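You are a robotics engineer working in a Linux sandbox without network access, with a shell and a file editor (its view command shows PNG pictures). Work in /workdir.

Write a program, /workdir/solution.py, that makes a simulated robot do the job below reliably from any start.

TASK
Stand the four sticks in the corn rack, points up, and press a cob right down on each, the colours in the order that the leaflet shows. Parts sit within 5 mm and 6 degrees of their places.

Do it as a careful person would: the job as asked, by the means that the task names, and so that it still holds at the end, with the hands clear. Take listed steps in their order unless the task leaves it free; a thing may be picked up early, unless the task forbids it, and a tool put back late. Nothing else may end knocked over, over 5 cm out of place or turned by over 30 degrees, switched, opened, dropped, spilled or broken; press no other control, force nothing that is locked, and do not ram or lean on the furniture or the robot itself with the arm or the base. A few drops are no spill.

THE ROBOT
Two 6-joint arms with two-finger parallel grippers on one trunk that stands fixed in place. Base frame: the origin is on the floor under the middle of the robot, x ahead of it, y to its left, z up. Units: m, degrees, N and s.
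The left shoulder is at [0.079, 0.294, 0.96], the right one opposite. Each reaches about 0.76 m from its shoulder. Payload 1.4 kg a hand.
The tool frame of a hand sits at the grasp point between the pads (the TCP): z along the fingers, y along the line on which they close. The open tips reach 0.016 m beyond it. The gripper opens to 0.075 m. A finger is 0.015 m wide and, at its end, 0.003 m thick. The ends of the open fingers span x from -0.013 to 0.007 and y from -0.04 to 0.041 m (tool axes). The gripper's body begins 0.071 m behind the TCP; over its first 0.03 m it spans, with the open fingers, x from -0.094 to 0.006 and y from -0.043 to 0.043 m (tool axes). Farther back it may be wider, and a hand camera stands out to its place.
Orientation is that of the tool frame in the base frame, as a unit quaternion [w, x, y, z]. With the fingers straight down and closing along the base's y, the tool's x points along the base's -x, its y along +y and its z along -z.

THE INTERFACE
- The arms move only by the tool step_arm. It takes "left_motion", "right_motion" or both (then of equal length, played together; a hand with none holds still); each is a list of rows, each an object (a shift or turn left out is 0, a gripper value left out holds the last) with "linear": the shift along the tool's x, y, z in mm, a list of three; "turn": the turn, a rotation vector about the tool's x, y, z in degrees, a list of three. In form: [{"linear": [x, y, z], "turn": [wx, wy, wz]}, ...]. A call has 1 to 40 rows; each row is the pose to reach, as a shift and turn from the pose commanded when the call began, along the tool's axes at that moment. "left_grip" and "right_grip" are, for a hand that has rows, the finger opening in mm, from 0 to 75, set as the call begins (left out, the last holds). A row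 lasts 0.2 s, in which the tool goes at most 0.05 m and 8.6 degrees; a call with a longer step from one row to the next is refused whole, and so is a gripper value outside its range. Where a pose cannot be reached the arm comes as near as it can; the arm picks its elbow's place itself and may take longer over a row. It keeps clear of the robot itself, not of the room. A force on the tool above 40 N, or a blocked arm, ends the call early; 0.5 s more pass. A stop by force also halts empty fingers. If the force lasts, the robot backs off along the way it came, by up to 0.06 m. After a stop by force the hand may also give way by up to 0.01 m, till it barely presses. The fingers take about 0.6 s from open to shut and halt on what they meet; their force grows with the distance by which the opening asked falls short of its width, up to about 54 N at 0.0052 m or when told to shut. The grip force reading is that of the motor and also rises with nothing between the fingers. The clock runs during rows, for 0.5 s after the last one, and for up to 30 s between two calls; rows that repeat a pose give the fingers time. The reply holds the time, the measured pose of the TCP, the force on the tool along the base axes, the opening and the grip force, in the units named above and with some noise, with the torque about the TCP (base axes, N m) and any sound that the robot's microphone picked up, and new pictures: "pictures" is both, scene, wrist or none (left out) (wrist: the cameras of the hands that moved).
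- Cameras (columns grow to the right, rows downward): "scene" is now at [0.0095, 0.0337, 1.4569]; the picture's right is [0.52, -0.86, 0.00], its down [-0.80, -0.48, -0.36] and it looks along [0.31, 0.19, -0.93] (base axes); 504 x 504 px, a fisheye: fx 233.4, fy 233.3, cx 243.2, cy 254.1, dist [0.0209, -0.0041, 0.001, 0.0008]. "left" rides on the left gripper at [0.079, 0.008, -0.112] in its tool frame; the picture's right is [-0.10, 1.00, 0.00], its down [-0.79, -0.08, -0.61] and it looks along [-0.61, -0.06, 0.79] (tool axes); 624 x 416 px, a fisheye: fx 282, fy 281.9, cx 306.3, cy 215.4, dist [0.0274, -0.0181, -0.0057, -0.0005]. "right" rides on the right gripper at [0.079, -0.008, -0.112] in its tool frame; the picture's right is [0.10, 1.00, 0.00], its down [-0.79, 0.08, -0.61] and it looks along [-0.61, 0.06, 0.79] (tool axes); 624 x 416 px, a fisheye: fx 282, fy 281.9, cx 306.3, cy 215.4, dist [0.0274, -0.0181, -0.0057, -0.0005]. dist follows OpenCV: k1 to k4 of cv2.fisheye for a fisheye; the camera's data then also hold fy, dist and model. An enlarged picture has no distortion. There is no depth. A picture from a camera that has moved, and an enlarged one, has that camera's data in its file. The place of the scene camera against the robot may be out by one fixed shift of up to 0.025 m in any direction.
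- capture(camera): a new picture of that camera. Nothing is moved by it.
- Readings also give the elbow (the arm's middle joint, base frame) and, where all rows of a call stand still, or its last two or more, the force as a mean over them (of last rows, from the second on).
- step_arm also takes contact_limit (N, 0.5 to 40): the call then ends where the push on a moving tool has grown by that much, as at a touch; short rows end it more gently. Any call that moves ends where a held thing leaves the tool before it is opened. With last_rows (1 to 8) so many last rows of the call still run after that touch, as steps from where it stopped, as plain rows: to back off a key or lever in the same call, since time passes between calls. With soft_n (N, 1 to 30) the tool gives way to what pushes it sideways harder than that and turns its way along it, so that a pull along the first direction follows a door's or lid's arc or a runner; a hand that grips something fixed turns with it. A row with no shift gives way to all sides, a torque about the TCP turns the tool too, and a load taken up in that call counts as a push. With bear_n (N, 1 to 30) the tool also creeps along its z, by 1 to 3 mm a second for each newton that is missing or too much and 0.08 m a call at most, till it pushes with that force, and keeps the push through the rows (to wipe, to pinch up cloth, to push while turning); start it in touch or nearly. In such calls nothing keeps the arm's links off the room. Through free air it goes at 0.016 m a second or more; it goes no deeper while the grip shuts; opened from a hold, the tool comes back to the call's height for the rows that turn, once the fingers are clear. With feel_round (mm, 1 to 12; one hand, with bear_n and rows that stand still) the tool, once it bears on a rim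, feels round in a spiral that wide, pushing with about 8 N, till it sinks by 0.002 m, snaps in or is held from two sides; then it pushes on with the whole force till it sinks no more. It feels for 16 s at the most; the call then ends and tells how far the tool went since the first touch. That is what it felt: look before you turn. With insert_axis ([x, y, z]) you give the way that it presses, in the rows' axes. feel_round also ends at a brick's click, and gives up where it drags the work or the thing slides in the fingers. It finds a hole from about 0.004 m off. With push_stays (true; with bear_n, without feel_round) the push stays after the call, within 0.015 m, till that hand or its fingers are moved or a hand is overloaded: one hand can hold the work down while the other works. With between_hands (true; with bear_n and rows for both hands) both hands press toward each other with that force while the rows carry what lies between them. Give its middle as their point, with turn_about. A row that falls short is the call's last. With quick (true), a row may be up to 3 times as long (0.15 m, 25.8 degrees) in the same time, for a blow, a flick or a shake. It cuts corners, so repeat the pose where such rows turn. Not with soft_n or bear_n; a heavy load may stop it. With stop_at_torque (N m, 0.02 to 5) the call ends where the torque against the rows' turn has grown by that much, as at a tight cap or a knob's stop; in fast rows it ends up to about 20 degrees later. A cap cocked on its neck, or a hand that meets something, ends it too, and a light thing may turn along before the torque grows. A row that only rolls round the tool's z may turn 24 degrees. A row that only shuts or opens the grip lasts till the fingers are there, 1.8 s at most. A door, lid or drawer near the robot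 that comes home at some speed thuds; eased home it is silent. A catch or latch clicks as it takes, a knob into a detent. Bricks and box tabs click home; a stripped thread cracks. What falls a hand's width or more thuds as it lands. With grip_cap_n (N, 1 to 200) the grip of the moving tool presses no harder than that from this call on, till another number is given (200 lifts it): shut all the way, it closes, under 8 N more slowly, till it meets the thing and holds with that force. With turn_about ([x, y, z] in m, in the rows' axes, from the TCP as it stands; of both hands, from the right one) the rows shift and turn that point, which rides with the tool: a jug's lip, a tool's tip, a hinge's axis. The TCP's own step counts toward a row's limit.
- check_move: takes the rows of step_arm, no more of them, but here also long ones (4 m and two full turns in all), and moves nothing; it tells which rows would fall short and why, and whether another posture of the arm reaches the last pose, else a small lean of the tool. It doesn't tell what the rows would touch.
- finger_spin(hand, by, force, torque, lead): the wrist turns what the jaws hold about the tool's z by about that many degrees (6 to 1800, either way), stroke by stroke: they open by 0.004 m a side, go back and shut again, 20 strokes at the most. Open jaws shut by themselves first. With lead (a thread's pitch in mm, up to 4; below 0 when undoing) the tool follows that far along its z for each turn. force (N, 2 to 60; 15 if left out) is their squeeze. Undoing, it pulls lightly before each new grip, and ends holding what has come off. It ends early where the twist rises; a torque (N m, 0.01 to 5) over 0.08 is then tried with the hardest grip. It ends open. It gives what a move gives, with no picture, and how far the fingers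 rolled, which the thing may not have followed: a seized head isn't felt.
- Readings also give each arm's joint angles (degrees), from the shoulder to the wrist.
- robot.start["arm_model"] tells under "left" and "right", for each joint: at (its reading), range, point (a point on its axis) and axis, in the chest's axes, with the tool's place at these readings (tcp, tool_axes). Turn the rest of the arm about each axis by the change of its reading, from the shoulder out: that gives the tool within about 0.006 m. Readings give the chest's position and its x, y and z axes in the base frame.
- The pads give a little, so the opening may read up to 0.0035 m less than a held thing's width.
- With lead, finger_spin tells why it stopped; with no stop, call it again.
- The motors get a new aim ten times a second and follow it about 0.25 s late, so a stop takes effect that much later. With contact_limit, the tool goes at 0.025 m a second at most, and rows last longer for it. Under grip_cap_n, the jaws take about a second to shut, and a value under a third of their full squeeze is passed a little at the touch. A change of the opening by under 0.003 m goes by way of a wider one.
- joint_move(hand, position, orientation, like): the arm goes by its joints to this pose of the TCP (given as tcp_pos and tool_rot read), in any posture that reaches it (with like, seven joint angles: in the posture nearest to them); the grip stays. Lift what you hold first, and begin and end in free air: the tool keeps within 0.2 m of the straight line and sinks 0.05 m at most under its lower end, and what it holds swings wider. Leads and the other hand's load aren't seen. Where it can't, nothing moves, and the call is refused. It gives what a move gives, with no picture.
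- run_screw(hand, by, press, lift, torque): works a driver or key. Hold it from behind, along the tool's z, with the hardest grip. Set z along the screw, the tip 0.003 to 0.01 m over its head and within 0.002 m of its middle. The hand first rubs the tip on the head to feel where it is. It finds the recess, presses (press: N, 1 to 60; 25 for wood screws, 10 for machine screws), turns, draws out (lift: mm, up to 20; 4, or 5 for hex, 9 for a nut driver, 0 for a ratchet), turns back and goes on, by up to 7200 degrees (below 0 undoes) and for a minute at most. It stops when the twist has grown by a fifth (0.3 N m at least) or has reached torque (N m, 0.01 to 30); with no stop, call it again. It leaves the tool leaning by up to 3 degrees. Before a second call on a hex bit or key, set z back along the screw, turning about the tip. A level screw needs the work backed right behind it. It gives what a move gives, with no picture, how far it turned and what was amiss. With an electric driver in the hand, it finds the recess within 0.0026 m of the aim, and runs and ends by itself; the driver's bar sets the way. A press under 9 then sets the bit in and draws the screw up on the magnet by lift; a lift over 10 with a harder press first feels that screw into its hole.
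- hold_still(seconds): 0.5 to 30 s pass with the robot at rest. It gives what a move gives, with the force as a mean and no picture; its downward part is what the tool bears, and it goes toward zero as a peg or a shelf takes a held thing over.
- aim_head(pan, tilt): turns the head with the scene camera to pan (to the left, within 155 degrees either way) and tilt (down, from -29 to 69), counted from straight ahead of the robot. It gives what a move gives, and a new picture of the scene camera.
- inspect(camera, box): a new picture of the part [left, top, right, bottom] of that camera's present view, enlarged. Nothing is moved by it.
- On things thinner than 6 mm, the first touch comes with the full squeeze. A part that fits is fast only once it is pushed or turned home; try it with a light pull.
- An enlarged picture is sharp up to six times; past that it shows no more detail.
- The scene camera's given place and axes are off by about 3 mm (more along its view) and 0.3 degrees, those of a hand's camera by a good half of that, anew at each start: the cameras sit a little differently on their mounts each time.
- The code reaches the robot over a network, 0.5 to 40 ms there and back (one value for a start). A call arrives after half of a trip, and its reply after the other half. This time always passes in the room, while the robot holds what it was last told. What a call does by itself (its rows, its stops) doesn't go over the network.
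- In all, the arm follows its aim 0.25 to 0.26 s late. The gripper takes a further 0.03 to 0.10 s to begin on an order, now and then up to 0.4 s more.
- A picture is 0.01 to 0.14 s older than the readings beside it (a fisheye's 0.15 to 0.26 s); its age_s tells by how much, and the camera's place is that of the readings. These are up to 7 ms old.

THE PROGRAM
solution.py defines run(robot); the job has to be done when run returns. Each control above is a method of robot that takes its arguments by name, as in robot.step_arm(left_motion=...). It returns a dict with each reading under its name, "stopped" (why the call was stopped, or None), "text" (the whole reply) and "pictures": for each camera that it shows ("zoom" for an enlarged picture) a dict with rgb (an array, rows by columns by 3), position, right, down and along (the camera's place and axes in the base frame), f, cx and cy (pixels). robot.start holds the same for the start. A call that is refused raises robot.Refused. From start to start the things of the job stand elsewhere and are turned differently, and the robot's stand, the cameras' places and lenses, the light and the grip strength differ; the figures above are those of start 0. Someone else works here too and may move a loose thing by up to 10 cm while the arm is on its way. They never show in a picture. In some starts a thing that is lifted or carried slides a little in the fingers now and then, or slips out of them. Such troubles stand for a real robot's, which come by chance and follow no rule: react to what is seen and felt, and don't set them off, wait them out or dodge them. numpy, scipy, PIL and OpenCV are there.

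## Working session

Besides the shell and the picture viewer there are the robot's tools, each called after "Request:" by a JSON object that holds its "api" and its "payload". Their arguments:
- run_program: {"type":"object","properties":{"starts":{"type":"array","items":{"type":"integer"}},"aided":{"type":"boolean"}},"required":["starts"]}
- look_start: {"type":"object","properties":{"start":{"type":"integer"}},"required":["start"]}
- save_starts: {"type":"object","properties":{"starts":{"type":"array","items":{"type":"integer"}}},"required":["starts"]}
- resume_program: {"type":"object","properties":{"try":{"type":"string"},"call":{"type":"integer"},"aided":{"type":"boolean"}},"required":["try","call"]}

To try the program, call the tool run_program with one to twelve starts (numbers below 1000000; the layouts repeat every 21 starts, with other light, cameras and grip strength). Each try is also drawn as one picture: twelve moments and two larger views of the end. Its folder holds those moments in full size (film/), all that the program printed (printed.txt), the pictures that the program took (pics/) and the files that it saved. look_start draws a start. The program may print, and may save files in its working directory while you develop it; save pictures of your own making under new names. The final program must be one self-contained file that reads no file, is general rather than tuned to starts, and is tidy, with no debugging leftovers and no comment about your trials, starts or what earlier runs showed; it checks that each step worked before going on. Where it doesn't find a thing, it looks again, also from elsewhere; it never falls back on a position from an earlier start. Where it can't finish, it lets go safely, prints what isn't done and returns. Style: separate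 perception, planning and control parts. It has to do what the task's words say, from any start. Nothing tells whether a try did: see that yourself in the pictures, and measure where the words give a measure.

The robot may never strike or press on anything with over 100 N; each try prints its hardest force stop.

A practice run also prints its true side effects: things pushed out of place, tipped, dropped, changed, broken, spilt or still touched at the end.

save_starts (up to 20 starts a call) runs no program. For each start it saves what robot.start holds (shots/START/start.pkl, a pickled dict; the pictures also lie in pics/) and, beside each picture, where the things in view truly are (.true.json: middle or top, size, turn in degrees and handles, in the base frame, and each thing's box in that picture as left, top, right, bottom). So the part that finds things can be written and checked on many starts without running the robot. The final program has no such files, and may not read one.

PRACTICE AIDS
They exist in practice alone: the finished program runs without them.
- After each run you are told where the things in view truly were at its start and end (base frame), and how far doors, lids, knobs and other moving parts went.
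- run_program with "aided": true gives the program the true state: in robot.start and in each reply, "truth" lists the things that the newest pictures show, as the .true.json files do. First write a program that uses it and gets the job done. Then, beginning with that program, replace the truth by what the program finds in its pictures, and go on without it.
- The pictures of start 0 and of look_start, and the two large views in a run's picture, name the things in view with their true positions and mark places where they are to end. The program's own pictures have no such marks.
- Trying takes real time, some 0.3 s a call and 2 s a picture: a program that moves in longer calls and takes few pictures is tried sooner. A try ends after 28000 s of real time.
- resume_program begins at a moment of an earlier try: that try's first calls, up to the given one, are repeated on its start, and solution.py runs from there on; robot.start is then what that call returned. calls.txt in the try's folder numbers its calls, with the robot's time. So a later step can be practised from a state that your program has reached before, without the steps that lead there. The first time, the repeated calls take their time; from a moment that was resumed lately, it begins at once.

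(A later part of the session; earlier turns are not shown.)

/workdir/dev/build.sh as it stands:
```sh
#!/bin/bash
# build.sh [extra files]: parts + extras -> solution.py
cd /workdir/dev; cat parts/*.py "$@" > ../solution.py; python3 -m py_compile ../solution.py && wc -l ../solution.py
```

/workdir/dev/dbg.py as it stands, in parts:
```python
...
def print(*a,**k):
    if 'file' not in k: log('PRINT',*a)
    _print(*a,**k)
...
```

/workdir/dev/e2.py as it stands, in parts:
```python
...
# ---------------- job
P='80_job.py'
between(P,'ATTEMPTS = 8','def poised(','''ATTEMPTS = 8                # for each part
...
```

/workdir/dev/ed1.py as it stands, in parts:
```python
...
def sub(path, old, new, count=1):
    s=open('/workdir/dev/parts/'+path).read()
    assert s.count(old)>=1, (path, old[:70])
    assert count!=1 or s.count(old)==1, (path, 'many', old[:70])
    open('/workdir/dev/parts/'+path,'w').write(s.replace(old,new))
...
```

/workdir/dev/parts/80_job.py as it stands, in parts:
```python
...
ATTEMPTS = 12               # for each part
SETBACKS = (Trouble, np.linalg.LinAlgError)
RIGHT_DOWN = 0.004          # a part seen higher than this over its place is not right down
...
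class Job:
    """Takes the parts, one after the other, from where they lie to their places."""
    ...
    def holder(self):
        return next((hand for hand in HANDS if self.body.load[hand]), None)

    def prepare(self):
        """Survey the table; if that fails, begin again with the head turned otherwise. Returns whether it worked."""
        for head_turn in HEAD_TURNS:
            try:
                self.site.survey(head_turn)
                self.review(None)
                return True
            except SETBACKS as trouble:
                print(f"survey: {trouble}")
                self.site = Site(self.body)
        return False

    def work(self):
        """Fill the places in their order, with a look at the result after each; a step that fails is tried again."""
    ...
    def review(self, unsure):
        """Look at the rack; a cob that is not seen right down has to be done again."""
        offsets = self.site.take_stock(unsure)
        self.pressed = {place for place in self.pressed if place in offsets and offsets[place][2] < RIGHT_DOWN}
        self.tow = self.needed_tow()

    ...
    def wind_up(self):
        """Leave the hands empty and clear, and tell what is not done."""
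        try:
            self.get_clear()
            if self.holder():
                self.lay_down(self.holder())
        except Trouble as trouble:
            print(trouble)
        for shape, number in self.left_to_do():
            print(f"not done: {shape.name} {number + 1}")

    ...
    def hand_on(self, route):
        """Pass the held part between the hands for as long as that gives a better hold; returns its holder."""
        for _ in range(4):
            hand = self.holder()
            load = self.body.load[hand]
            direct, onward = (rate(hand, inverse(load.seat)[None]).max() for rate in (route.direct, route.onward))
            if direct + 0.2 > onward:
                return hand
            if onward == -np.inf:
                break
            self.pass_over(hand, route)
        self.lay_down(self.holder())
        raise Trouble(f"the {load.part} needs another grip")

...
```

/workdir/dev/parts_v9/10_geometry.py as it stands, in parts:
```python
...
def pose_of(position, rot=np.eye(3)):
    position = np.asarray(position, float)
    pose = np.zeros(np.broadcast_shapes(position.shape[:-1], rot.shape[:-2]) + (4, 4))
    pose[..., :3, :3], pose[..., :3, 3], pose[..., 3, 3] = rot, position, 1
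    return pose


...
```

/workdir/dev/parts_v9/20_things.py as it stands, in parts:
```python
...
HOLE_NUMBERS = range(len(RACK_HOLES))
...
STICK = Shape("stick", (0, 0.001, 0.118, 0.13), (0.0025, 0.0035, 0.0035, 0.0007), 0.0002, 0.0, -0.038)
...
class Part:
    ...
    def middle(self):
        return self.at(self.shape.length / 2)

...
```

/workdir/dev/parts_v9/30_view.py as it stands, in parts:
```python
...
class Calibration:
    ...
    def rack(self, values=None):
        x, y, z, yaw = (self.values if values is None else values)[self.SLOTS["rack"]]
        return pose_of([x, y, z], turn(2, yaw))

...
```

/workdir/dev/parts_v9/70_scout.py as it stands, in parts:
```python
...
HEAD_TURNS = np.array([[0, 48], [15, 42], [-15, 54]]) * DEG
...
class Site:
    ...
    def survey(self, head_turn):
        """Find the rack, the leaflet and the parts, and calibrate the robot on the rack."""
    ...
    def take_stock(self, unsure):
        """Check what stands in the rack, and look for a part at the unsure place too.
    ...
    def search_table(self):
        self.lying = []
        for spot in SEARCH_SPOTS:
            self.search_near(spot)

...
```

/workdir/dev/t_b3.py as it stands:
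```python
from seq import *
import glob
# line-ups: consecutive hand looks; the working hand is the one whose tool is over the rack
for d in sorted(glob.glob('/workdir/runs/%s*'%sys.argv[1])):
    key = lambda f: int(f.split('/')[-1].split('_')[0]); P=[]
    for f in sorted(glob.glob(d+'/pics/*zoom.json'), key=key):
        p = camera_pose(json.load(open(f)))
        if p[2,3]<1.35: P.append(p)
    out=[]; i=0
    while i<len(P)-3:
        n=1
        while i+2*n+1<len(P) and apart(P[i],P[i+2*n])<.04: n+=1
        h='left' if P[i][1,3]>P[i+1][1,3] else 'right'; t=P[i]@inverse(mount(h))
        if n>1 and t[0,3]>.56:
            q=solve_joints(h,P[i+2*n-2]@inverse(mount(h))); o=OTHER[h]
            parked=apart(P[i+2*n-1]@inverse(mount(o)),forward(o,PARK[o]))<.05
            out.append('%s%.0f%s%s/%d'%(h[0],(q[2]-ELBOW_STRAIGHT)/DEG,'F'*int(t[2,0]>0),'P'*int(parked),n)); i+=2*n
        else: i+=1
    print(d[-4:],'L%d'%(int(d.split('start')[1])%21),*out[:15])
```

```bash
cd /workdir/dev; python t_b3.py 055; python seq.py 055_start1110 430 950; echo; python seq.py 055_start1103 680 860
```

```text
1100 L8 l75/2 l73/3 l65/3 l50/2 l98/2 l76/2 l68/2 l48/2
1103 L11 l89/4 l86/5 l82/10 l67/5 l111/2 l106/2 l96/2 l62/2
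1104 L12 l57/7 l38/3 l48/3 r52/3 l85/2 l70/2 r67/2 l37/2
1105 L13 l55/3 l49/3 l53/2 l49/3 l85/2 l78/2 l46/2 l54/2
1110 L18 l49/6 l38/6 l36/11 r35/3 l64/2 l56/2 l37/4 r44/2
1112 L20 l41/3 l40/6 l36/7 r45/2 r35/4 l59/2 l52/2 l42/2 r46/2
1114 L1 l92/3 l90/3 l83/3 l75/3 l115/2 l88/2 l87/2 l72/2
1115 L2 l97/6 r40/3 l80/4 l67/2 l116/2 l87/2 l71/2 l57/2
1117 L4 l50/4 l51/3 l42/3 l42/4 l87/2 l66/2 l59/4 l43/2
1118 L5 l85/3 l35/8 l46/2 l65/6 l40/2 l54/2 l89/2 l108/2
1119 L6 l38/2 l41/5 r31/4 r50/2 l67/2 l58/2 r69/2 r43/2
1120 L7 l99/4 l95/3 l84/4 l72/4 l120/2 l97/2 l76/2 l63/2
482 call 442 442s l [742.  30. 929.] pitch 13 bend 35 [-21.  66. -42. -11.  -2.  -3.]
484 call 444 443s r [643. -61. 848.] pitch 35 bend 55 [ 17.  55. -21.   5.  25. -17.]
508 call 466 470s l [746.  29. 914.] pitch 13 bend 33 [-21.  68. -43. -12.  -1.  -3.]
638 call 592 606s r [ 559. -166.  817.] pitch 71 bend 47 [ 14.  55. -29.  47.   8. -22.]
654 call 607 619s r [ 574. -144.  831.] pitch 71 bend 33 [ 16.  61. -44.  55.   8. -20.]
663 call 616 628s r [539. -13. 882.] pitch 43 bend 60 [ 21.  46. -16.  22.  30.  15.]
665 call 618 630s l [433.   0. 893.] pitch 19 bend 125 [-38.  22.  49. -51.  10. -62.]
678 call 631 640s l [482. -32. 880.] pitch 19 bend 111 [-37.  33.  34. -48.   9. -63.]
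680 call 633 641s r [527. -54. 937.] pitch 42 bend 62 [ 17.  37. -15.  31.  33.  11.]
693 call 645 653s l [513.  10. 899.] pitch 10 bend 111 [-29.  32.  35. -56.  -6. -16.]
695 call 647 654s r [547. -58. 967.] pitch 26 bend 80 [14. 29.  4. -1. 36. 25.]
710 call 662 668s r [579. -10. 948.] pitch 25 bend 69 [19. 40. -7. -3. 32. 28.]
712 call 664 669s l [507.  34. 971.] pitch 9 bend 112 [-26.  17.  36. -44.  -9. -15.]
725 call 676 683s r [537. -23. 902.] pitch 33 bend 87 [23. 32. 11. -9. 16. 32.]
727 call 678 684s l [464.  30. 894.] pitch 11 bend 123 [-26.  26.  46. -62. -19. -18.]
742 call 693 698s l [502. -16. 886.] pitch 9 bend 109 [-29.  36.  33. -60. -15. -18.]
744 call 695 699s r [580. -51. 947.] pitch 33 bend 72 [18. 34. -4.  5. 20. 29.]
758 call 709 713s r [511. -79. 898.] pitch 4 bend 105 [  9.  41.  29. -64.  54.  39.]
774 call 724 727s r [542. -24. 898.] pitch 3 bend 93 [ 15.  48.  17. -60.  47.  40.]
776 call 726 728s l [476.  15. 943.] pitch 9 bend 119 [-33.  19.  43. -52.  -3.  -4.]
811 call 760 765s r [ 543. -178.  817.] pitch 77 bend 38 [ 15.  59. -38.  66.  12. -72.]
839 call 788 788s r [ 548. -166.  830.] pitch 76 bend 32 [ 16.  61. -44.  69.  14. -72.]
849 call 797 800s r [460. -30. 833.] pitch 30 bend 117 [ 28.  30.  41. -34.  32. -87.]
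851 call 799 801s l [439.  55. 880.] pitch 51 bend 51 [-20.  49. -25.  62. -39.   9.]
868 call 816 816s l [422.  13. 835.] pitch 50 bend 58 [-25.  51. -19.  49. -40.   3.]
870 call 818 817s r [408. -44. 879.] pitch 30 bend 129 [ 30.  13.  52. -30.  30. -86.]
882 call 830 832s l [512.  12. 897.] pitch 11 bend 112 [-29.  32.  35. -56.  -6. -16.]
884 call 832 833s r [550. -59. 959.] pitch 18 bend 81 [ 12.  34.   4. -10.  48.  25.]
902 call 849 850s r [578.  -6. 942.] pitch 17 bend 70 [ 17.  44.  -6. -13.  44.  29.]
904 call 851 850s l [494.  41. 963.] pitch 10 bend 116 [-27.  15.  40. -45.  -9. -16.]
917 call 864 865s r [753. -36. 916.] pitch 7 bend 37 [ 21.  69. -40. -21.  -1.  -1.]
919 call 866 866s l [670. 112. 878.] pitch 25 bend 46 [ -8.  59. -30.   9. -46.  31.]
937 call 884 887s r [754. -33. 904.] pitch 8 bend 35 [ 21.  70. -41. -22.  -1.  -2.]
967 call 913 918s l [558. 117. 826.] pitch 74 bend 29 [-20.  63. -47.  59.   6. -21.]
984 call 930 932s l [568. 114. 839.] pitch 73 bend 15 [-21.  69. -61.  67.   7. -21.]
995 call 940 946s l [731. 170. 984.] pitch -15 bend 64 [-18.  59. -12. -63.  31.   2.]
997 call 942 947s r [646. -36. 986.] pitch 26 bend 21 [ 15.  58. -55.  35.  45. -36.]

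720 call 672 683s l [397. 192. 838.] pitch 85 bend 74 [-16.  38.  -2.  59.  -1. -12.]
729 call 681 694s l [599. 234. 960.] pitch 5 bend 110 [ -9.  24.  34. -54.   9.  -4.]
731 call 683 696s r [566.  56. 971.] pitch 27 bend 33 [ 25.  53. -44.  34.  48. -40.]
772 call 723 736s l [435. 344. 818.] pitch 89 bend 75 [ 6. 39. -1. 51. -0.  9.]
790 call 740 751s l [430. 347. 833.] pitch 89 bend 75 [ 6. 37. -1. 53.  0.  9.]
799 call 749 766s l [601. 162. 972.] pitch -1 bend 105 [-22.  30.  29. -59.  28.  -3.]
801 call 751 767s r [545.  32. 960.] pitch 26 bend 64 [ 25.  38. -13.   9.  39. -18.]
806 call 756 772s r [600. 162. 965.] pitch -2 bend 40 [ 50.  66. -36. -32. -44.   6.]
808 call 758 773s r [545.  33. 960.] pitch 26 bend 64 [ 25.  38. -13.   9.  39. -18.]
840 call 789 808s l [398. 114. 824.] pitch 84 bend 63 [-25.  47. -13.  63.  -2. -23.]
864 call 813 823s l [424. 146. 824.] pitch 85 bend 62 [-27.  47. -15.  62.   2.  24.]
884 call 832 839s l [423. 156. 837.] pitch 85 bend 63 [-25.  45. -14.  63.   2.  26.]
893 call 841 849s r [602.  91. 961.] pitch 5 bend 62 [ 44.  51. -15. -30. -39.  12.]
895 call 843 850s r [564. -64. 947.] pitch 39 bend 30 [ 15.  53. -47.  58.  46. -50.]
902 call 850 858s r [596.  91. 951.] pitch 4 bend 65 [ 45.  52. -11. -36. -39.  10.]
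904 call 852 859s r [565. -63. 947.] pitch 39 bend 30 [ 15.  53. -47.  58.  46. -50.]
```

View /workdir/runs/055_start1103/film.png

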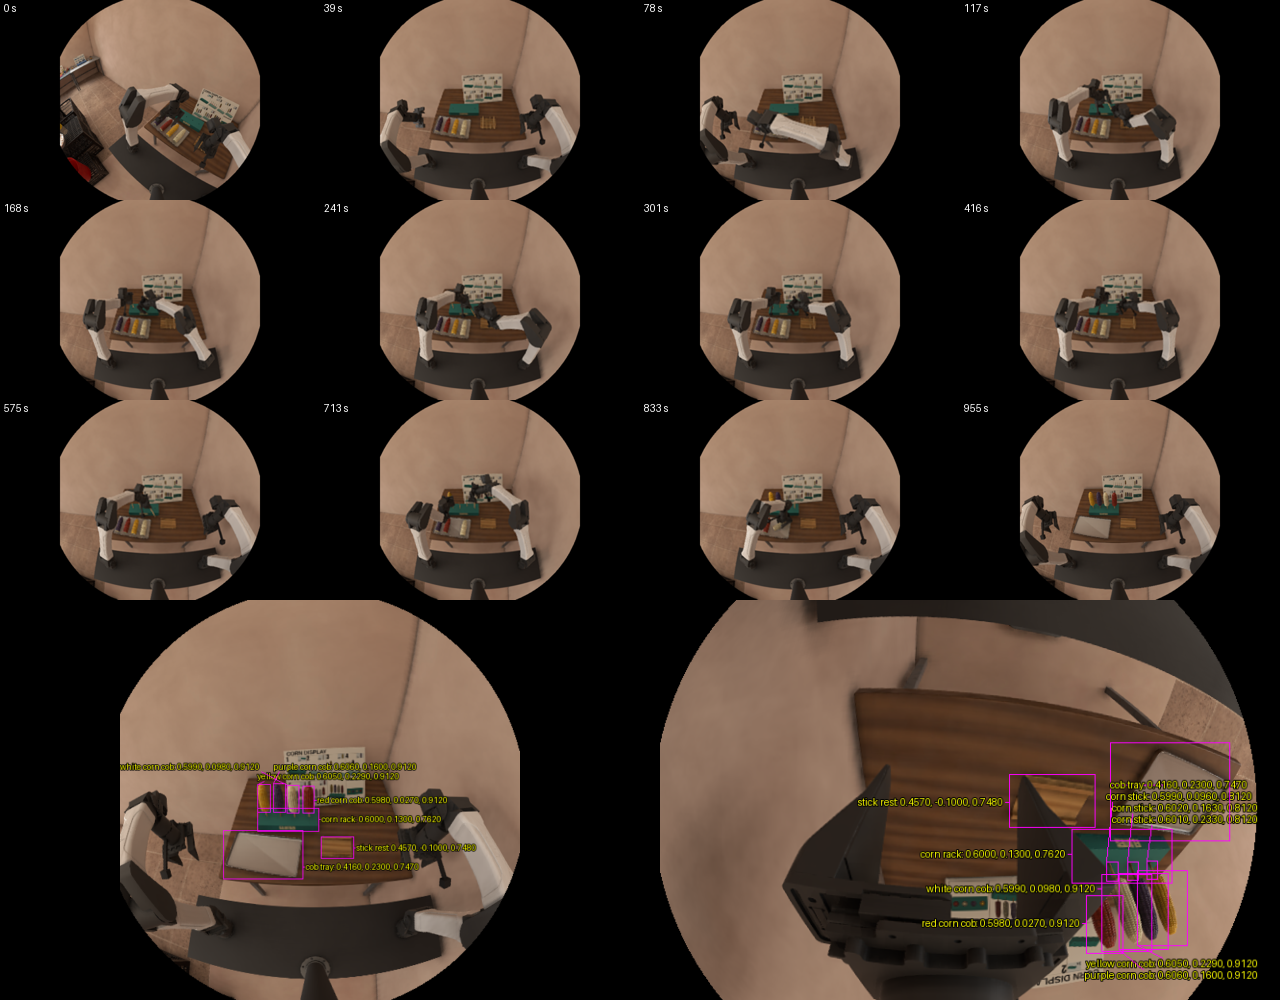

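```bash
cd /workdir/dev; cp ../solution.py /tmp/solution_055.py; cp -r parts parts_v10; python - <<'EOF'
from ed1 import *
sub('80_job.py','''        for _ in range(4):
            hand = self.holder()
''','''        for passes in range(MOST_PASSES + 1):
            hand = self.holder()
''')
sub('80_job.py','''            if onward == -np.inf:
                break
''','''            if onward == -np.inf or passes == MOST_PASSES:
                break
''')
sub('80_job.py','''SETBACKS = (Trouble''','''MOST_PASSES = 4             # from hand to hand, before a part is laid down to be picked up anew
SETBACKS = (Trouble''')
sub('80_job.py','''        except Trouble as trouble:
            print(trouble)
''','''        except SETBACKS as trouble:
            print(trouble)
''')
EOF
head -20 ../runs/053_start1034/printed.txt | cut -c1-150; python seq.py 053_start1034 380 700; cat inject.py
```

```text
stick 3: the stick has slipped out of the left hand
stick 3: the stick cannot be lined up
stick 3: the stick cannot be lined up
stick 3: the stick cannot be lined up
stick 3: the stick cannot be lined up
stick 3: the stick cannot be lined up
stick 3: the stick cannot be lined up
stick 3: the stick cannot be lined up
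stick 3: the stick cannot be lined up
stick 3: the stick cannot be lined up
stick 3: the stick cannot be lined up
stick 3: the stick cannot be lined up
not done: stick 3
not done: cob 1
not done: cob 2
not done: cob 3
not done: cob 4
418 call 379 384s r [395. -82. 817.] pitch 65 bend 99 [ 35.  26.  23.  19. -12.  31.]
434 call 394 398s r [421. -80. 841.] pitch 65 bend 90 [ 33.  28.  13.  27. -11.  28.]
443 call 403 408s r [481.  39. 861.] pitch 20 bend 106 [ 39.  34.  30. -45.   0.   1.]
445 call 405 409s l [494.  86. 926.] pitch 49 bend 79 [-16.  27.   3.  25. -22. -30.]
459 call 418 420s l [513.  53. 887.] pitch 48 bend 76 [-19.  35.  -1.  19. -22. -33.]
461 call 420 421s r [446.  11. 917.] pitch 19 bend 116 [ 39.  18.  40. -39.   0.   0.]
475 call 433 437s l [725. 239. 903.] pitch 33 bend 41 [ -6.  57. -35.  12.   3.  -4.]
477 call 435 438s r [613. 104. 865.] pitch 36 bend 18 [ 33.  72. -58.  24.  17. -18.]
487 call 445 451s l [728. 243. 891.] pitch 33 bend 42 [ -5.  58. -34.   9.   3.  -4.]
525 call 481 489s r [ 406. -116.  815.] pitch 71 bend 95 [28. 28. 19. 26. -7. 25.]
540 call 496 503s r [ 424. -113.  839.] pitch 71 bend 88 [27. 29. 11. 32. -6. 24.]
550 call 505 513s r [471. -20. 884.] pitch 22 bend 115 [ 36.  23.  39. -40.  -5.  -4.]
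552 call 507 514s l [496.  56. 932.] pitch 19 bend 83 [-12.  34.   7.   0. -61.  -6.]
565 call 520 525s l [503.  -4. 921.] pitch 17 bend 79 [-19.  40.   3.  -9. -57. -15.]
567 call 522 526s r [439. -29. 950.] pitch 21 bend 118 [ 38.   7.  42. -28.  -6.  -4.]
599 call 553 558s l [544. 254. 843.] pitch 56 bend 80 [-10.  35.   4.  20.  15.  -7.]
619 call 572 575s l [578. 251. 871.] pitch 56 bend 65 [ -9.  40. -11.  30.  15.  -6.]
626 call 579 584s l [654. 265. 891.] pitch 31 bend 20 [-19.  74. -56.  55.  57. 105.]
628 call 581 585s r [ 239. -298.  999.] pitch 84 bend 99 [ -0. -16.  23.  77.   1.   2.]
662 call 614 624s l [656. 260. 879.] pitch 32 bend 15 [-20.  78. -61.  58.  57. 104.]
689 call 640 654s l [658. 259. 894.] pitch 32 bend 14 [-20.  77. -63.  59.  57. 104.]
703 call 653 668s l [657. 265. 879.] pitch 32 bend 17 [-19.  77. -60.  56.  57. 105.]


# ---------------------------------------------------------------- development only: let go of the load on purpose
DROP=[False]; DROPS=[0]; RNG=[None]
def droppable(cls,name,chance):
    f=getattr(cls,name)
    def g(self,hand,*a,**k):
        body=getattr(self,'body',self)
        if RNG[0] is None: RNG[0]=np.random.default_rng(int(1e4*abs(sum(body.robot.start['left_tcp_pos'])+sum(body.robot.start['right_tcp_pos'])))+SEED)
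        DROP[0]=bool(body.load[hand]) and DROPS[0]<4 and RNG[0].random()<chance*(1.6 if body.load[hand].part.shape is COB else 0.8)
        try: return f(self,hand,*a,**k)
        finally: DROP[0]=False
    setattr(cls,name,g)
SEED=0
droppable(Body,'follow',0.14); droppable(Site,'draw_back',0.04)
_play2=Body.play
def play2(self,hand,aims):
    if not DROP[0]: return _play2(self,hand,aims)
    DROP[0]=False; DROPS[0]+=1; aims=list(aims); r=_play2(self,hand,aims[:int(RNG[0].integers(1,len(aims)+1))])
    p=self.held(hand); log('INJECTED drop of',p,'at',p.middle*1000,'axis',p.axis)
    self.grip(hand,min(self.opening(hand)+0.025,0.075)); self.reply=self.call('hold_still',seconds=1.5); self.grip(hand,0.0); self.resync(hand)
    return 'let go on purpose'
Body.play=play2
```

```bash
cd /workdir/dev; sed -n '520,556p' ../runs/053_start1034/calls.txt | tr '\n' ';'; cat > x_resume.py <<'EOF'


# ---------------------------------------------------------------- development only: take up a half-done job
def run(robot):
    class Shim:
        Refused = robot.Refused
        def __getattr__(self, name): return getattr(robot, name)
    shim = Shim()
    pictures = {c: robot.capture(camera=c)["pictures"][c] for c in ("scene", "left", "right")}
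    shim.start = {**robot.hold_still(seconds=0.5), "pictures": pictures}
    job = Job(shim)
    job.site.survey(HEAD_TURNS[0])
    for number in HOLE_NUMBERS:
        job.site.take_stock((STICK, number))
    job.rack_home = pose_of([0.721, 0.19, job.site.rack[2, 3]], job.site.rack[:3, :3])
    job.review(None)
    job.site.search_table()
    print("standing", [n for _, n in job.site.placed], "lying", [(str(p), p.middle.round(3)) for p in job.site.lying])
    job.work()
    job.wind_up()
EOF
./build.sh x_resume.py
```

```text
520 525.2 s inspect;521 526.3 s hold_still;522 526.3 s inspect;523 526.8 s check_move;524 526.8 s check_move;525 531.2 s step_arm;526 532.5 s check_move;527 532.5 s check_move;528 535.9 s step_arm;529 535.9 s check_move;530 536.9 s step_arm;531 537.0 s check_move;532 537.7 s step_arm;533 538.7 s step_arm;534 538.7 s check_move;535 539.4 s step_arm;536 540.4 s step_arm;537 540.4 s check_move;538 540.5 s check_move;539 544.0 s step_arm;540 544.1 s inspect;541 544.6 s inspect;542 546.4 s inspect;543 548.0 s inspect;544 548.6 s inspect;545 549.3 s inspect;546 549.7 s inspect;547 550.1 s inspect;548 553.5 s step_arm;549 553.5 s check_move;550 553.6 s check_move;551 556.9 s step_arm;552 558.0 s hold_still;553 558.0 s inspect;554 558.1 s inspect;555 559.6 s step_arm;556 559.6 s check_move;2778 ../solution.py
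```

Request:
{"api": "resume_program", "payload": {"try": "053_start1034", "call": 539}}

```text
start 1034: the program ran to its end; ended at 1106 s after 571 calls; force stops 0; side effects: none; picture: runs/056_start1034/film.png
truly, at the start (base frame, m): corn rack middle [0.721, 0.19, 0.762], turned 166.0 degrees; corn stick middle [0.439, -0.013, 0.759], turned -86.0 degrees; corn stick middle [0.441, -0.046, 0.759], turned -86.0 degrees; corn stick middle [0.443, -0.08, 0.759], turned -86.0 degrees; corn stick middle [0.446, -0.114, 0.759], turned -86.0 degrees; yellow corn cob middle [0.449, 0.195, 0.765], turned -89.0 degrees; purple corn cob middle [0.446, 0.349, 0.765], turned -89.0 degrees; white corn cob middle [0.45, 0.118, 0.765], turned -89.0 degrees; red corn cob middle [0.448, 0.272, 0.765], turned -89.0 degrees; cob tray middle [0.448, 0.233, 0.747], turned -89.0 degrees; stick rest middle [0.439, -0.064, 0.748], turned -86.0 degrees
truly, at the end (base frame, m): corn rack middle [0.727, 0.187, 0.762], turned 168.0 degrees; corn stick middle [0.624, 0.209, 0.812], turned -39.0 degrees; corn stick middle [0.828, 0.165, 0.812], turned 25.0 degrees; corn stick middle [0.76, 0.182, 0.812], turned -19.0 degrees; corn stick middle [0.691, 0.196, 0.812], turned 79.0 degrees; yellow corn cob middle [0.824, 0.161, 0.912], turned -60.0 degrees; purple corn cob middle [0.757, 0.186, 0.912], turned -119.0 degrees; white corn cob middle [0.688, 0.2, 0.912], turned -104.0 degrees; red corn cob middle [0.623, 0.211, 0.912], turned -105.0 degrees; cob tray middle [0.448, 0.233, 0.747], turned -89.0 degrees; stick rest middle [0.439, -0.064, 0.748], turned -86.0 degrees
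standing [0, 1, 3] lying [('stick', array([0.587, 0.274, 0.787])), ('yellow cob', array([0.443, 0.198, 0.762])), ('white cob', array([0.442, 0.12 , 0.767])), ('stick', array([ 0.381, -0.067,  0.756])), ('stick', array([ 0.475, -0.062,  0.752])), ('purple cob', array([0.442, 0.355, 0.759])), ('red cob', array([0.442, 0.276, 0.763]))]
```

```bash
cd /workdir/dev; ./build.sh; grep -c "development" ../solution.py; awk 'length>120' ../solution.py | wc -l; diff /tmp/solution_055.py ../solution.py
```

```text
2758 ../solution.py
0
0
2293a2294
> MOST_PASSES = 4             # from hand to hand, before a part is laid down to be picked up anew
2427c2428
<         except Trouble as trouble:
---
>         except SETBACKS as trouble:
2453c2454
<         for _ in range(4):
---
>         for passes in range(MOST_PASSES + 1):
2459c2460
<             if onward == -np.inf:
---
>             if onward == -np.inf or passes == MOST_PASSES:
```

Request:
{"api": "run_program", "payload": {"starts": [1101,1102,1106,1107,1108,1109,1111,1113,1116,1125,1131,1139]}}

```text
start 1101: the program ran to its end; ended at 1098 s after 1104 calls; force stops 0; side effects: none; picture: runs/057_start1101/film.png
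truly, at the start (base frame, m): corn rack middle [0.743, -0.081, 0.762], turned -89.0 degrees; corn stick middle [0.555, -0.226, 0.759], turned -107.0 degrees; corn stick middle [0.545, -0.258, 0.759], turned -107.0 degrees; corn stick middle [0.534, -0.291, 0.759], turned -107.0 degrees; corn stick middle [0.524, -0.323, 0.759], turned -107.0 degrees; yellow corn cob middle [0.562, -0.005, 0.765], turned -89.0 degrees; purple corn cob middle [0.558, 0.149, 0.765], turned -89.0 degrees; white corn cob middle [0.564, -0.082, 0.765], turned -89.0 degrees; red corn cob middle [0.56, 0.072, 0.765], turned -89.0 degrees; cob tray middle [0.561, 0.034, 0.747], turned -89.0 degrees; stick rest middle [0.537, -0.274, 0.748], turned -107.0 degrees
truly, at the end (base frame, m): corn rack middle [0.743, -0.081, 0.762], turned -89.0 degrees; corn stick middle [0.739, 0.025, 0.812], turned -17.0 degrees; corn stick middle [0.741, -0.045, 0.812], turned -44.0 degrees; corn stick middle [0.742, -0.115, 0.812], turned -90.0 degrees; corn stick middle [0.743, -0.185, 0.812], turned -104.0 degrees; yellow corn cob middle [0.735, 0.028, 0.912], turned -10.0 degrees; purple corn cob middle [0.737, -0.041, 0.912], turned -167.0 degrees; white corn cob middle [0.738, -0.113, 0.912], turned -77.0 degrees; red corn cob middle [0.741, -0.184, 0.912], turned 169.0 degrees; stick rest middle [0.537, -0.274, 0.748], turned -107.0 degrees

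start 1102: the program ran to its end; ended at 957 s after 971 calls; force stops 0; side effects: none; picture: runs/057_start1102/film.png
truly, at the start (base frame, m): corn rack middle [0.7, -0.041, 0.762], turned -89.0 degrees; corn stick middle [0.549, -0.209, 0.759], turned -77.0 degrees; corn stick middle [0.557, -0.243, 0.759], turned -77.0 degrees; corn stick middle [0.565, -0.276, 0.759], turned -77.0 degrees; corn stick middle [0.573, -0.309, 0.759], turned -77.0 degrees; yellow corn cob middle [0.525, 0.012, 0.765], turned -88.0 degrees; purple corn cob middle [0.519, 0.166, 0.765], turned -88.0 degrees; white corn cob middle [0.527, -0.065, 0.765], turned -88.0 degrees; red corn cob middle [0.522, 0.089, 0.765], turned -88.0 degrees; cob tray middle [0.523, 0.05, 0.747], turned -88.0 degrees; stick rest middle [0.558, -0.26, 0.748], turned -77.0 degrees
truly, at the end (base frame, m): corn rack middle [0.7, -0.041, 0.762], turned -89.0 degrees; corn stick middle [0.697, 0.062, 0.812], turned -8.0 degrees; corn stick middle [0.701, -0.005, 0.812], turned -18.0 degrees; corn stick middle [0.699, -0.077, 0.812], turned -53.0 degrees; corn stick middle [0.7, -0.148, 0.812], turned -72.0 degrees; yellow corn cob middle [0.694, 0.058, 0.912], turned -80.0 degrees; purple corn cob middle [0.705, -0.002, 0.912], turned -84.0 degrees; white corn cob middle [0.695, -0.079, 0.912], turned -99.0 degrees; red corn cob middle [0.697, -0.151, 0.912], turned -157.0 degrees; stick rest middle [0.558, -0.26, 0.748], turned -77.0 degrees
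cob 3: the white cob has slipped out of the right hand

start 1106: the program ran to its end; ended at 742 s after 759 calls; force stops 0; side effects: none; picture: runs/057_start1106/film.png
truly, at the start (base frame, m): corn rack middle [0.591, 0.176, 0.762], turned -89.0 degrees; corn stick middle [0.463, -0.018, 0.759], turned -79.0 degrees; corn stick middle [0.47, -0.052, 0.759], turned -79.0 degrees; corn stick middle [0.476, -0.085, 0.759], turned -79.0 degrees; corn stick middle [0.482, -0.119, 0.759], turned -79.0 degrees; yellow corn cob middle [0.404, 0.178, 0.765], turned -89.0 degrees; purple corn cob middle [0.401, 0.332, 0.765], turned -89.0 degrees; white corn cob middle [0.406, 0.101, 0.765], turned -89.0 degrees; red corn cob middle [0.403, 0.255, 0.765], turned -89.0 degrees; cob tray middle [0.404, 0.216, 0.747], turned -89.0 degrees; stick rest middle [0.47, -0.069, 0.748], turned -79.0 degrees
truly, at the end (base frame, m): corn rack middle [0.591, 0.176, 0.762], turned -89.0 degrees; corn stick middle [0.591, 0.283, 0.812], turned -1.0 degrees; corn stick middle [0.589, 0.209, 0.812], turned -35.0 degrees; corn stick middle [0.593, 0.14, 0.812], turned -57.0 degrees; corn stick middle [0.591, 0.071, 0.812], turned -54.0 degrees; yellow corn cob middle [0.595, 0.287, 0.912], turned -92.0 degrees; purple corn cob middle [0.586, 0.205, 0.912], turned -58.0 degrees; white corn cob middle [0.597, 0.136, 0.912], turned -57.0 degrees; red corn cob middle [0.591, 0.072, 0.912], turned -58.0 degrees; cob tray middle [0.403, 0.216, 0.747], turned -89.0 degrees; stick rest middle [0.47, -0.069, 0.748], turned -79.0 degrees

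start 1107: the program ran to its end; ended at 788 s after 795 calls; force stops 0; side effects: none; picture: runs/057_start1107/film.png
truly, at the start (base frame, m): corn rack middle [0.599, 0.12, 0.762], turned -90.0 degrees; corn stick middle [0.52, -0.068, 0.759], turned -90.0 degrees; corn stick middle [0.52, -0.102, 0.759], turned -90.0 degrees; corn stick middle [0.52, -0.136, 0.759], turned -90.0 degrees; corn stick middle [0.52, -0.17, 0.759], turned -90.0 degrees; yellow corn cob middle [0.408, 0.189, 0.765], turned -96.0 degrees; purple corn cob middle [0.423, 0.343, 0.765], turned -96.0 degrees; white corn cob middle [0.4, 0.113, 0.765], turned -96.0 degrees; red corn cob middle [0.416, 0.266, 0.765], turned -96.0 degrees; cob tray middle [0.412, 0.228, 0.747], turned -96.0 degrees; stick rest middle [0.517, -0.119, 0.748], turned -90.0 degrees
truly, at the end (base frame, m): corn rack middle [0.598, 0.12, 0.762], turned -90.0 degrees; corn stick middle [0.597, 0.227, 0.812], turned 0.0 degrees; corn stick middle [0.6, 0.153, 0.812], turned -61.0 degrees; corn stick middle [0.6, 0.083, 0.812], turned -3.0 degrees; corn stick middle [0.597, 0.016, 0.812], turned -68.0 degrees; yellow corn cob middle [0.594, 0.231, 0.912], turned -93.0 degrees; purple corn cob middle [0.604, 0.15, 0.912], turned -61.0 degrees; white corn cob middle [0.603, 0.079, 0.912], turned -61.0 degrees; red corn cob middle [0.595, 0.016, 0.912], turned -68.0 degrees; cob tray middle [0.412, 0.228, 0.747], turned -96.0 degrees; stick rest middle [0.517, -0.119, 0.748], turned -90.0 degrees

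start 1108: the program ran to its end; ended at 824 s after 811 calls; force stops 0; side effects: none; picture: runs/057_start1108/film.png
truly, at the start (base frame, m): corn rack middle [0.638, 0.124, 0.762], turned -92.0 degrees; corn stick middle [0.498, -0.029, 0.759], turned -124.0 degrees; corn stick middle [0.479, -0.057, 0.759], turned -124.0 degrees; corn stick middle [0.46, -0.085, 0.759], turned -124.0 degrees; corn stick middle [0.441, -0.114, 0.759], turned -124.0 degrees; yellow corn cob middle [0.464, 0.185, 0.765], turned -90.0 degrees; purple corn cob middle [0.463, 0.339, 0.765], turned -90.0 degrees; white corn cob middle [0.465, 0.108, 0.765], turned -90.0 degrees; red corn cob middle [0.464, 0.262, 0.765], turned -90.0 degrees; stick rest middle [0.467, -0.07, 0.748], turned -124.0 degrees; cob tray middle [0.464, 0.223, 0.747], turned -90.0 degrees
truly, at the end (base frame, m): corn rack middle [0.638, 0.124, 0.762], turned -92.0 degrees; corn stick middle [0.643, 0.23, 0.812], turned 157.0 degrees; corn stick middle [0.637, 0.16, 0.812], turned -166.0 degrees; corn stick middle [0.636, 0.09, 0.812], turned -134.0 degrees; corn stick middle [0.633, 0.017, 0.812], turned -103.0 degrees; yellow corn cob middle [0.647, 0.233, 0.912], turned -82.0 degrees; purple corn cob middle [0.633, 0.164, 0.912], turned -84.0 degrees; white corn cob middle [0.635, 0.091, 0.912], turned -85.0 degrees; red corn cob middle [0.63, 0.015, 0.912], turned -67.0 degrees; cob tray middle [0.464, 0.223, 0.747], turned -90.0 degrees; stick rest middle [0.467, -0.07, 0.748], turned -124.0 degrees

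start 1109: the program ran to its end; ended at 907 s after 912 calls; force stops 0; side effects: none; picture: runs/057_start1109/film.png
truly, at the start (base frame, m): corn rack middle [0.7, 0.03, 0.762], turned -90.0 degrees; corn stick middle [0.548, -0.166, 0.759], turned -91.0 degrees; corn stick middle [0.547, -0.199, 0.759], turned -91.0 degrees; corn stick middle [0.546, -0.233, 0.759], turned -91.0 degrees; corn stick middle [0.546, -0.267, 0.759], turned -91.0 degrees; yellow corn cob middle [0.518, 0.083, 0.765], turned -86.0 degrees; purple corn cob middle [0.508, 0.236, 0.765], turned -86.0 degrees; white corn cob middle [0.523, 0.006, 0.765], turned -86.0 degrees; red corn cob middle [0.513, 0.159, 0.765], turned -86.0 degrees; stick rest middle [0.544, -0.216, 0.748], turned -91.0 degrees; cob tray middle [0.515, 0.121, 0.747], turned -86.0 degrees
truly, at the end (base frame, m): corn rack middle [0.7, 0.03, 0.762], turned -90.0 degrees; corn stick middle [0.699, 0.136, 0.812], turned -71.0 degrees; corn stick middle [0.702, 0.063, 0.812], turned -17.0 degrees; corn stick middle [0.698, -0.004, 0.812], turned -19.0 degrees; corn stick middle [0.699, -0.076, 0.812], turned -72.0 degrees; yellow corn cob middle [0.695, 0.14, 0.912], turned -86.0 degrees; purple corn cob middle [0.706, 0.06, 0.912], turned -103.0 degrees; white corn cob middle [0.694, -0.002, 0.912], turned -70.0 degrees; red corn cob middle [0.696, -0.076, 0.912], turned -155.0 degrees; stick rest middle [0.544, -0.216, 0.748], turned -91.0 degrees
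cob 2: the purple cob has slipped out of the left hand

start 1111: the program ran to its end; ended at 921 s after 932 calls; force stops 0; side effects: none; picture: runs/057_start1111/film.png
truly, at the start (base frame, m): corn rack middle [0.7, 0.03, 0.762], turned -90.0 degrees; corn stick middle [0.536, -0.136, 0.759], turned -108.0 degrees; corn stick middle [0.526, -0.168, 0.759], turned -108.0 degrees; corn stick middle [0.515, -0.201, 0.759], turned -108.0 degrees; corn stick middle [0.505, -0.233, 0.759], turned -108.0 degrees; yellow corn cob middle [0.523, 0.088, 0.765], turned -90.0 degrees; purple corn cob middle [0.523, 0.242, 0.765], turned -90.0 degrees; white corn cob middle [0.522, 0.011, 0.765], turned -90.0 degrees; red corn cob middle [0.523, 0.165, 0.765], turned -90.0 degrees
truly, at the end (base frame, m): corn rack middle [0.7, 0.03, 0.762], turned -90.0 degrees; corn stick middle [0.698, 0.136, 0.812], turned -53.0 degrees; corn stick middle [0.702, 0.066, 0.812], turned -17.0 degrees; corn stick middle [0.699, -0.004, 0.812], turned 5.0 degrees; corn stick middle [0.7, -0.077, 0.812], turned -66.0 degrees; yellow corn cob middle [0.694, 0.137, 0.912], turned -127.0 degrees; purple corn cob middle [0.706, 0.067, 0.912], turned -94.0 degrees; white corn cob middle [0.698, -0.002, 0.912], turned -128.0 degrees; red corn cob middle [0.7, -0.08, 0.912], turned -165.0 degrees; stick rest middle [0.518, -0.184, 0.748], turned -108.0 degrees
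cob 1: the yellow cob has slipped out of the left hand
cob 3: the white cob is not where it was

start 1113: the program ran to its end; ended at 927 s after 940 calls; force stops 0; side effects: none; picture: runs/057_start1113/film.png
truly, at the start (base frame, m): corn rack middle [0.7, 0.052, 0.762], turned -90.0 degrees; corn stick middle [0.555, -0.131, 0.759], turned -91.0 degrees; corn stick middle [0.554, -0.165, 0.759], turned -91.0 degrees; corn stick middle [0.553, -0.199, 0.759], turned -91.0 degrees; corn stick middle [0.552, -0.233, 0.759], turned -91.0 degrees; yellow corn cob middle [0.516, 0.13, 0.765], turned -90.0 degrees; purple corn cob middle [0.516, 0.284, 0.765], turned -90.0 degrees; white corn cob middle [0.515, 0.053, 0.765], turned -90.0 degrees; red corn cob middle [0.516, 0.207, 0.765], turned -90.0 degrees; stick rest middle [0.551, -0.182, 0.748], turned -91.0 degrees
truly, at the end (base frame, m): corn rack middle [0.7, 0.052, 0.762], turned -90.0 degrees; corn stick middle [0.701, 0.156, 0.812], turned -8.0 degrees; corn stick middle [0.699, 0.086, 0.812], turned -22.0 degrees; corn stick middle [0.699, 0.016, 0.812], turned -35.0 degrees; corn stick middle [0.703, -0.052, 0.812], turned -61.0 degrees; yellow corn cob middle [0.704, 0.152, 0.912], turned -101.0 degrees; purple corn cob middle [0.698, 0.083, 0.912], turned -86.0 degrees; white corn cob middle [0.696, 0.012, 0.912], turned -85.0 degrees; red corn cob middle [0.706, -0.05, 0.912], turned -90.0 degrees; stick rest middle [0.551, -0.182, 0.748], turned -91.0 degrees

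start 1116: the program ran to its end; ended at 929 s after 938 calls; force stops 0; side effects: none; picture: runs/057_start1116/film.png
truly, at the start (base frame, m): corn rack middle [0.75, 0.08, 0.762], turned -90.0 degrees; corn stick middle [0.536, -0.105, 0.759], turned -78.0 degrees; corn stick middle [0.543, -0.138, 0.759], turned -78.0 degrees; corn stick middle [0.55, -0.171, 0.759], turned -78.0 degrees; corn stick middle [0.557, -0.205, 0.759], turned -78.0 degrees; yellow corn cob middle [0.57, 0.113, 0.765], turned -84.0 degrees; purple corn cob middle [0.554, 0.266, 0.765], turned -84.0 degrees; white corn cob middle [0.578, 0.036, 0.765], turned -84.0 degrees; red corn cob middle [0.562, 0.19, 0.765], turned -84.0 degrees; stick rest middle [0.543, -0.155, 0.748], turned -78.0 degrees; cob tray middle [0.566, 0.151, 0.747], turned -84.0 degrees
truly, at the end (base frame, m): corn rack middle [0.75, 0.08, 0.762], turned -90.0 degrees; corn stick middle [0.752, 0.186, 0.812], turned -18.0 degrees; corn stick middle [0.748, 0.113, 0.812], turned -17.0 degrees; corn stick middle [0.751, 0.043, 0.812], turned -11.0 degrees; corn stick middle [0.749, -0.026, 0.812], turned -77.0 degrees; yellow corn cob middle [0.756, 0.189, 0.912], turned -70.0 degrees; purple corn cob middle [0.744, 0.11, 0.912], turned -83.0 degrees; white corn cob middle [0.753, 0.04, 0.912], turned 6.0 degrees; red corn cob middle [0.747, -0.025, 0.912], turned -179.0 degrees; stick rest middle [0.543, -0.155, 0.748], turned -78.0 degrees

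start 1125: the program ran to its end; ended at 1057 s after 1053 calls; force stops 0; side effects: none; picture: runs/057_start1125/film.png
truly, at the start (base frame, m): corn rack middle [0.7, 0.03, 0.762], turned -90.0 degrees; corn stick middle [0.559, -0.146, 0.759], turned -82.0 degrees; corn stick middle [0.564, -0.18, 0.759], turned -82.0 degrees; corn stick middle [0.568, -0.213, 0.759], turned -82.0 degrees; corn stick middle [0.573, -0.247, 0.759], turned -82.0 degrees; yellow corn cob middle [0.519, 0.056, 0.765], turned -83.0 degrees; purple corn cob middle [0.5, 0.209, 0.765], turned -83.0 degrees; white corn cob middle [0.529, -0.02, 0.765], turned -83.0 degrees; red corn cob middle [0.51, 0.133, 0.765], turned -83.0 degrees; cob tray middle [0.515, 0.095, 0.747], turned -83.0 degrees
truly, at the end (base frame, m): corn rack middle [0.7, 0.03, 0.762], turned -90.0 degrees; corn stick middle [0.702, 0.136, 0.812], turned -55.0 degrees; corn stick middle [0.702, 0.066, 0.812], turned -17.0 degrees; corn stick middle [0.698, -0.004, 0.812], turned -32.0 degrees; corn stick middle [0.699, -0.074, 0.812], turned -60.0 degrees; yellow corn cob middle [0.706, 0.139, 0.912], turned -105.0 degrees; purple corn cob middle [0.706, 0.069, 0.912], turned -88.0 degrees; white corn cob middle [0.695, 0.0, 0.912], turned -80.0 degrees; red corn cob middle [0.698, -0.071, 0.912], turned -90.0 degrees; stick rest middle [0.563, -0.197, 0.748], turned -82.0 degrees

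start 1131: the program ran to its end; ended at 1004 s after 1040 calls; force stops 0; side effects: none; picture: runs/057_start1131/film.png
truly, at the start (base frame, m): corn rack middle [0.746, 0.072, 0.762], turned -88.0 degrees; corn stick middle [0.506, -0.07, 0.759], turned -54.0 degrees; corn stick middle [0.525, -0.098, 0.759], turned -54.0 degrees; corn stick middle [0.545, -0.125, 0.759], turned -54.0 degrees; corn stick middle [0.565, -0.153, 0.759], turned -54.0 degrees; yellow corn cob middle [0.561, 0.126, 0.765], turned -92.0 degrees; purple corn cob middle [0.566, 0.28, 0.765], turned -92.0 degrees; white corn cob middle [0.558, 0.049, 0.765], turned -92.0 degrees; red corn cob middle [0.563, 0.203, 0.765], turned -92.0 degrees; stick rest middle [0.533, -0.113, 0.748], turned -54.0 degrees; cob tray middle [0.562, 0.164, 0.747], turned -92.0 degrees
truly, at the end (base frame, m): corn rack middle [0.746, 0.072, 0.762], turned -88.0 degrees; corn stick middle [0.741, 0.175, 0.812], turned -16.0 degrees; corn stick middle [0.744, 0.105, 0.812], turned -34.0 degrees; corn stick middle [0.746, 0.035, 0.812], turned -28.0 degrees; corn stick middle [0.748, -0.034, 0.812], turned -86.0 degrees; yellow corn cob middle [0.737, 0.172, 0.912], turned -79.0 degrees; purple corn cob middle [0.741, 0.101, 0.912], turned -83.0 degrees; white corn cob middle [0.743, 0.031, 0.912], turned 2.0 degrees; red corn cob middle [0.744, -0.035, 0.912], turned 174.0 degrees; stick rest middle [0.533, -0.113, 0.748], turned -54.0 degrees
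cob 3: the white cob has slipped out of the left hand
cob 3: the white cob has slipped out of the left hand

start 1139: the program ran to its end; ended at 1168 s after 1180 calls; force stops 0; side effects: none; picture: runs/057_start1139/film.png
truly, at the start (base frame, m): corn rack middle [0.721, 0.19, 0.762], turned 166.0 degrees; corn stick middle [0.439, -0.013, 0.759], turned -86.0 degrees; corn stick middle [0.441, -0.046, 0.759], turned -86.0 degrees; corn stick middle [0.443, -0.08, 0.759], turned -86.0 degrees; corn stick middle [0.446, -0.114, 0.759], turned -86.0 degrees; yellow corn cob middle [0.449, 0.195, 0.765], turned -89.0 degrees; purple corn cob middle [0.446, 0.349, 0.765], turned -89.0 degrees; white corn cob middle [0.45, 0.118, 0.765], turned -89.0 degrees; red corn cob middle [0.448, 0.272, 0.765], turned -89.0 degrees; cob tray middle [0.448, 0.233, 0.747], turned -89.0 degrees; stick rest middle [0.439, -0.064, 0.748], turned -86.0 degrees
truly, at the end (base frame, m): corn rack middle [0.723, 0.187, 0.762], turned 166.0 degrees; corn stick middle [0.623, 0.212, 0.812], turned -30.0 degrees; corn stick middle [0.823, 0.159, 0.812], turned -50.0 degrees; corn stick middle [0.755, 0.177, 0.812], turned -33.0 degrees; corn stick middle [0.691, 0.196, 0.812], turned 40.0 degrees; yellow corn cob middle [0.818, 0.156, 0.912], turned -63.0 degrees; purple corn cob middle [0.75, 0.175, 0.912], turned -84.0 degrees; white corn cob middle [0.696, 0.198, 0.912], turned -104.0 degrees; red corn cob middle [0.626, 0.21, 0.912], turned -74.0 degrees; cob tray middle [0.448, 0.233, 0.747], turned -89.0 degrees; stick rest middle [0.443, -0.057, 0.748], turned -85.0 degrees
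stick 1: the stick cannot be lined up
cob 4: the red cob has slipped out of the left hand
```

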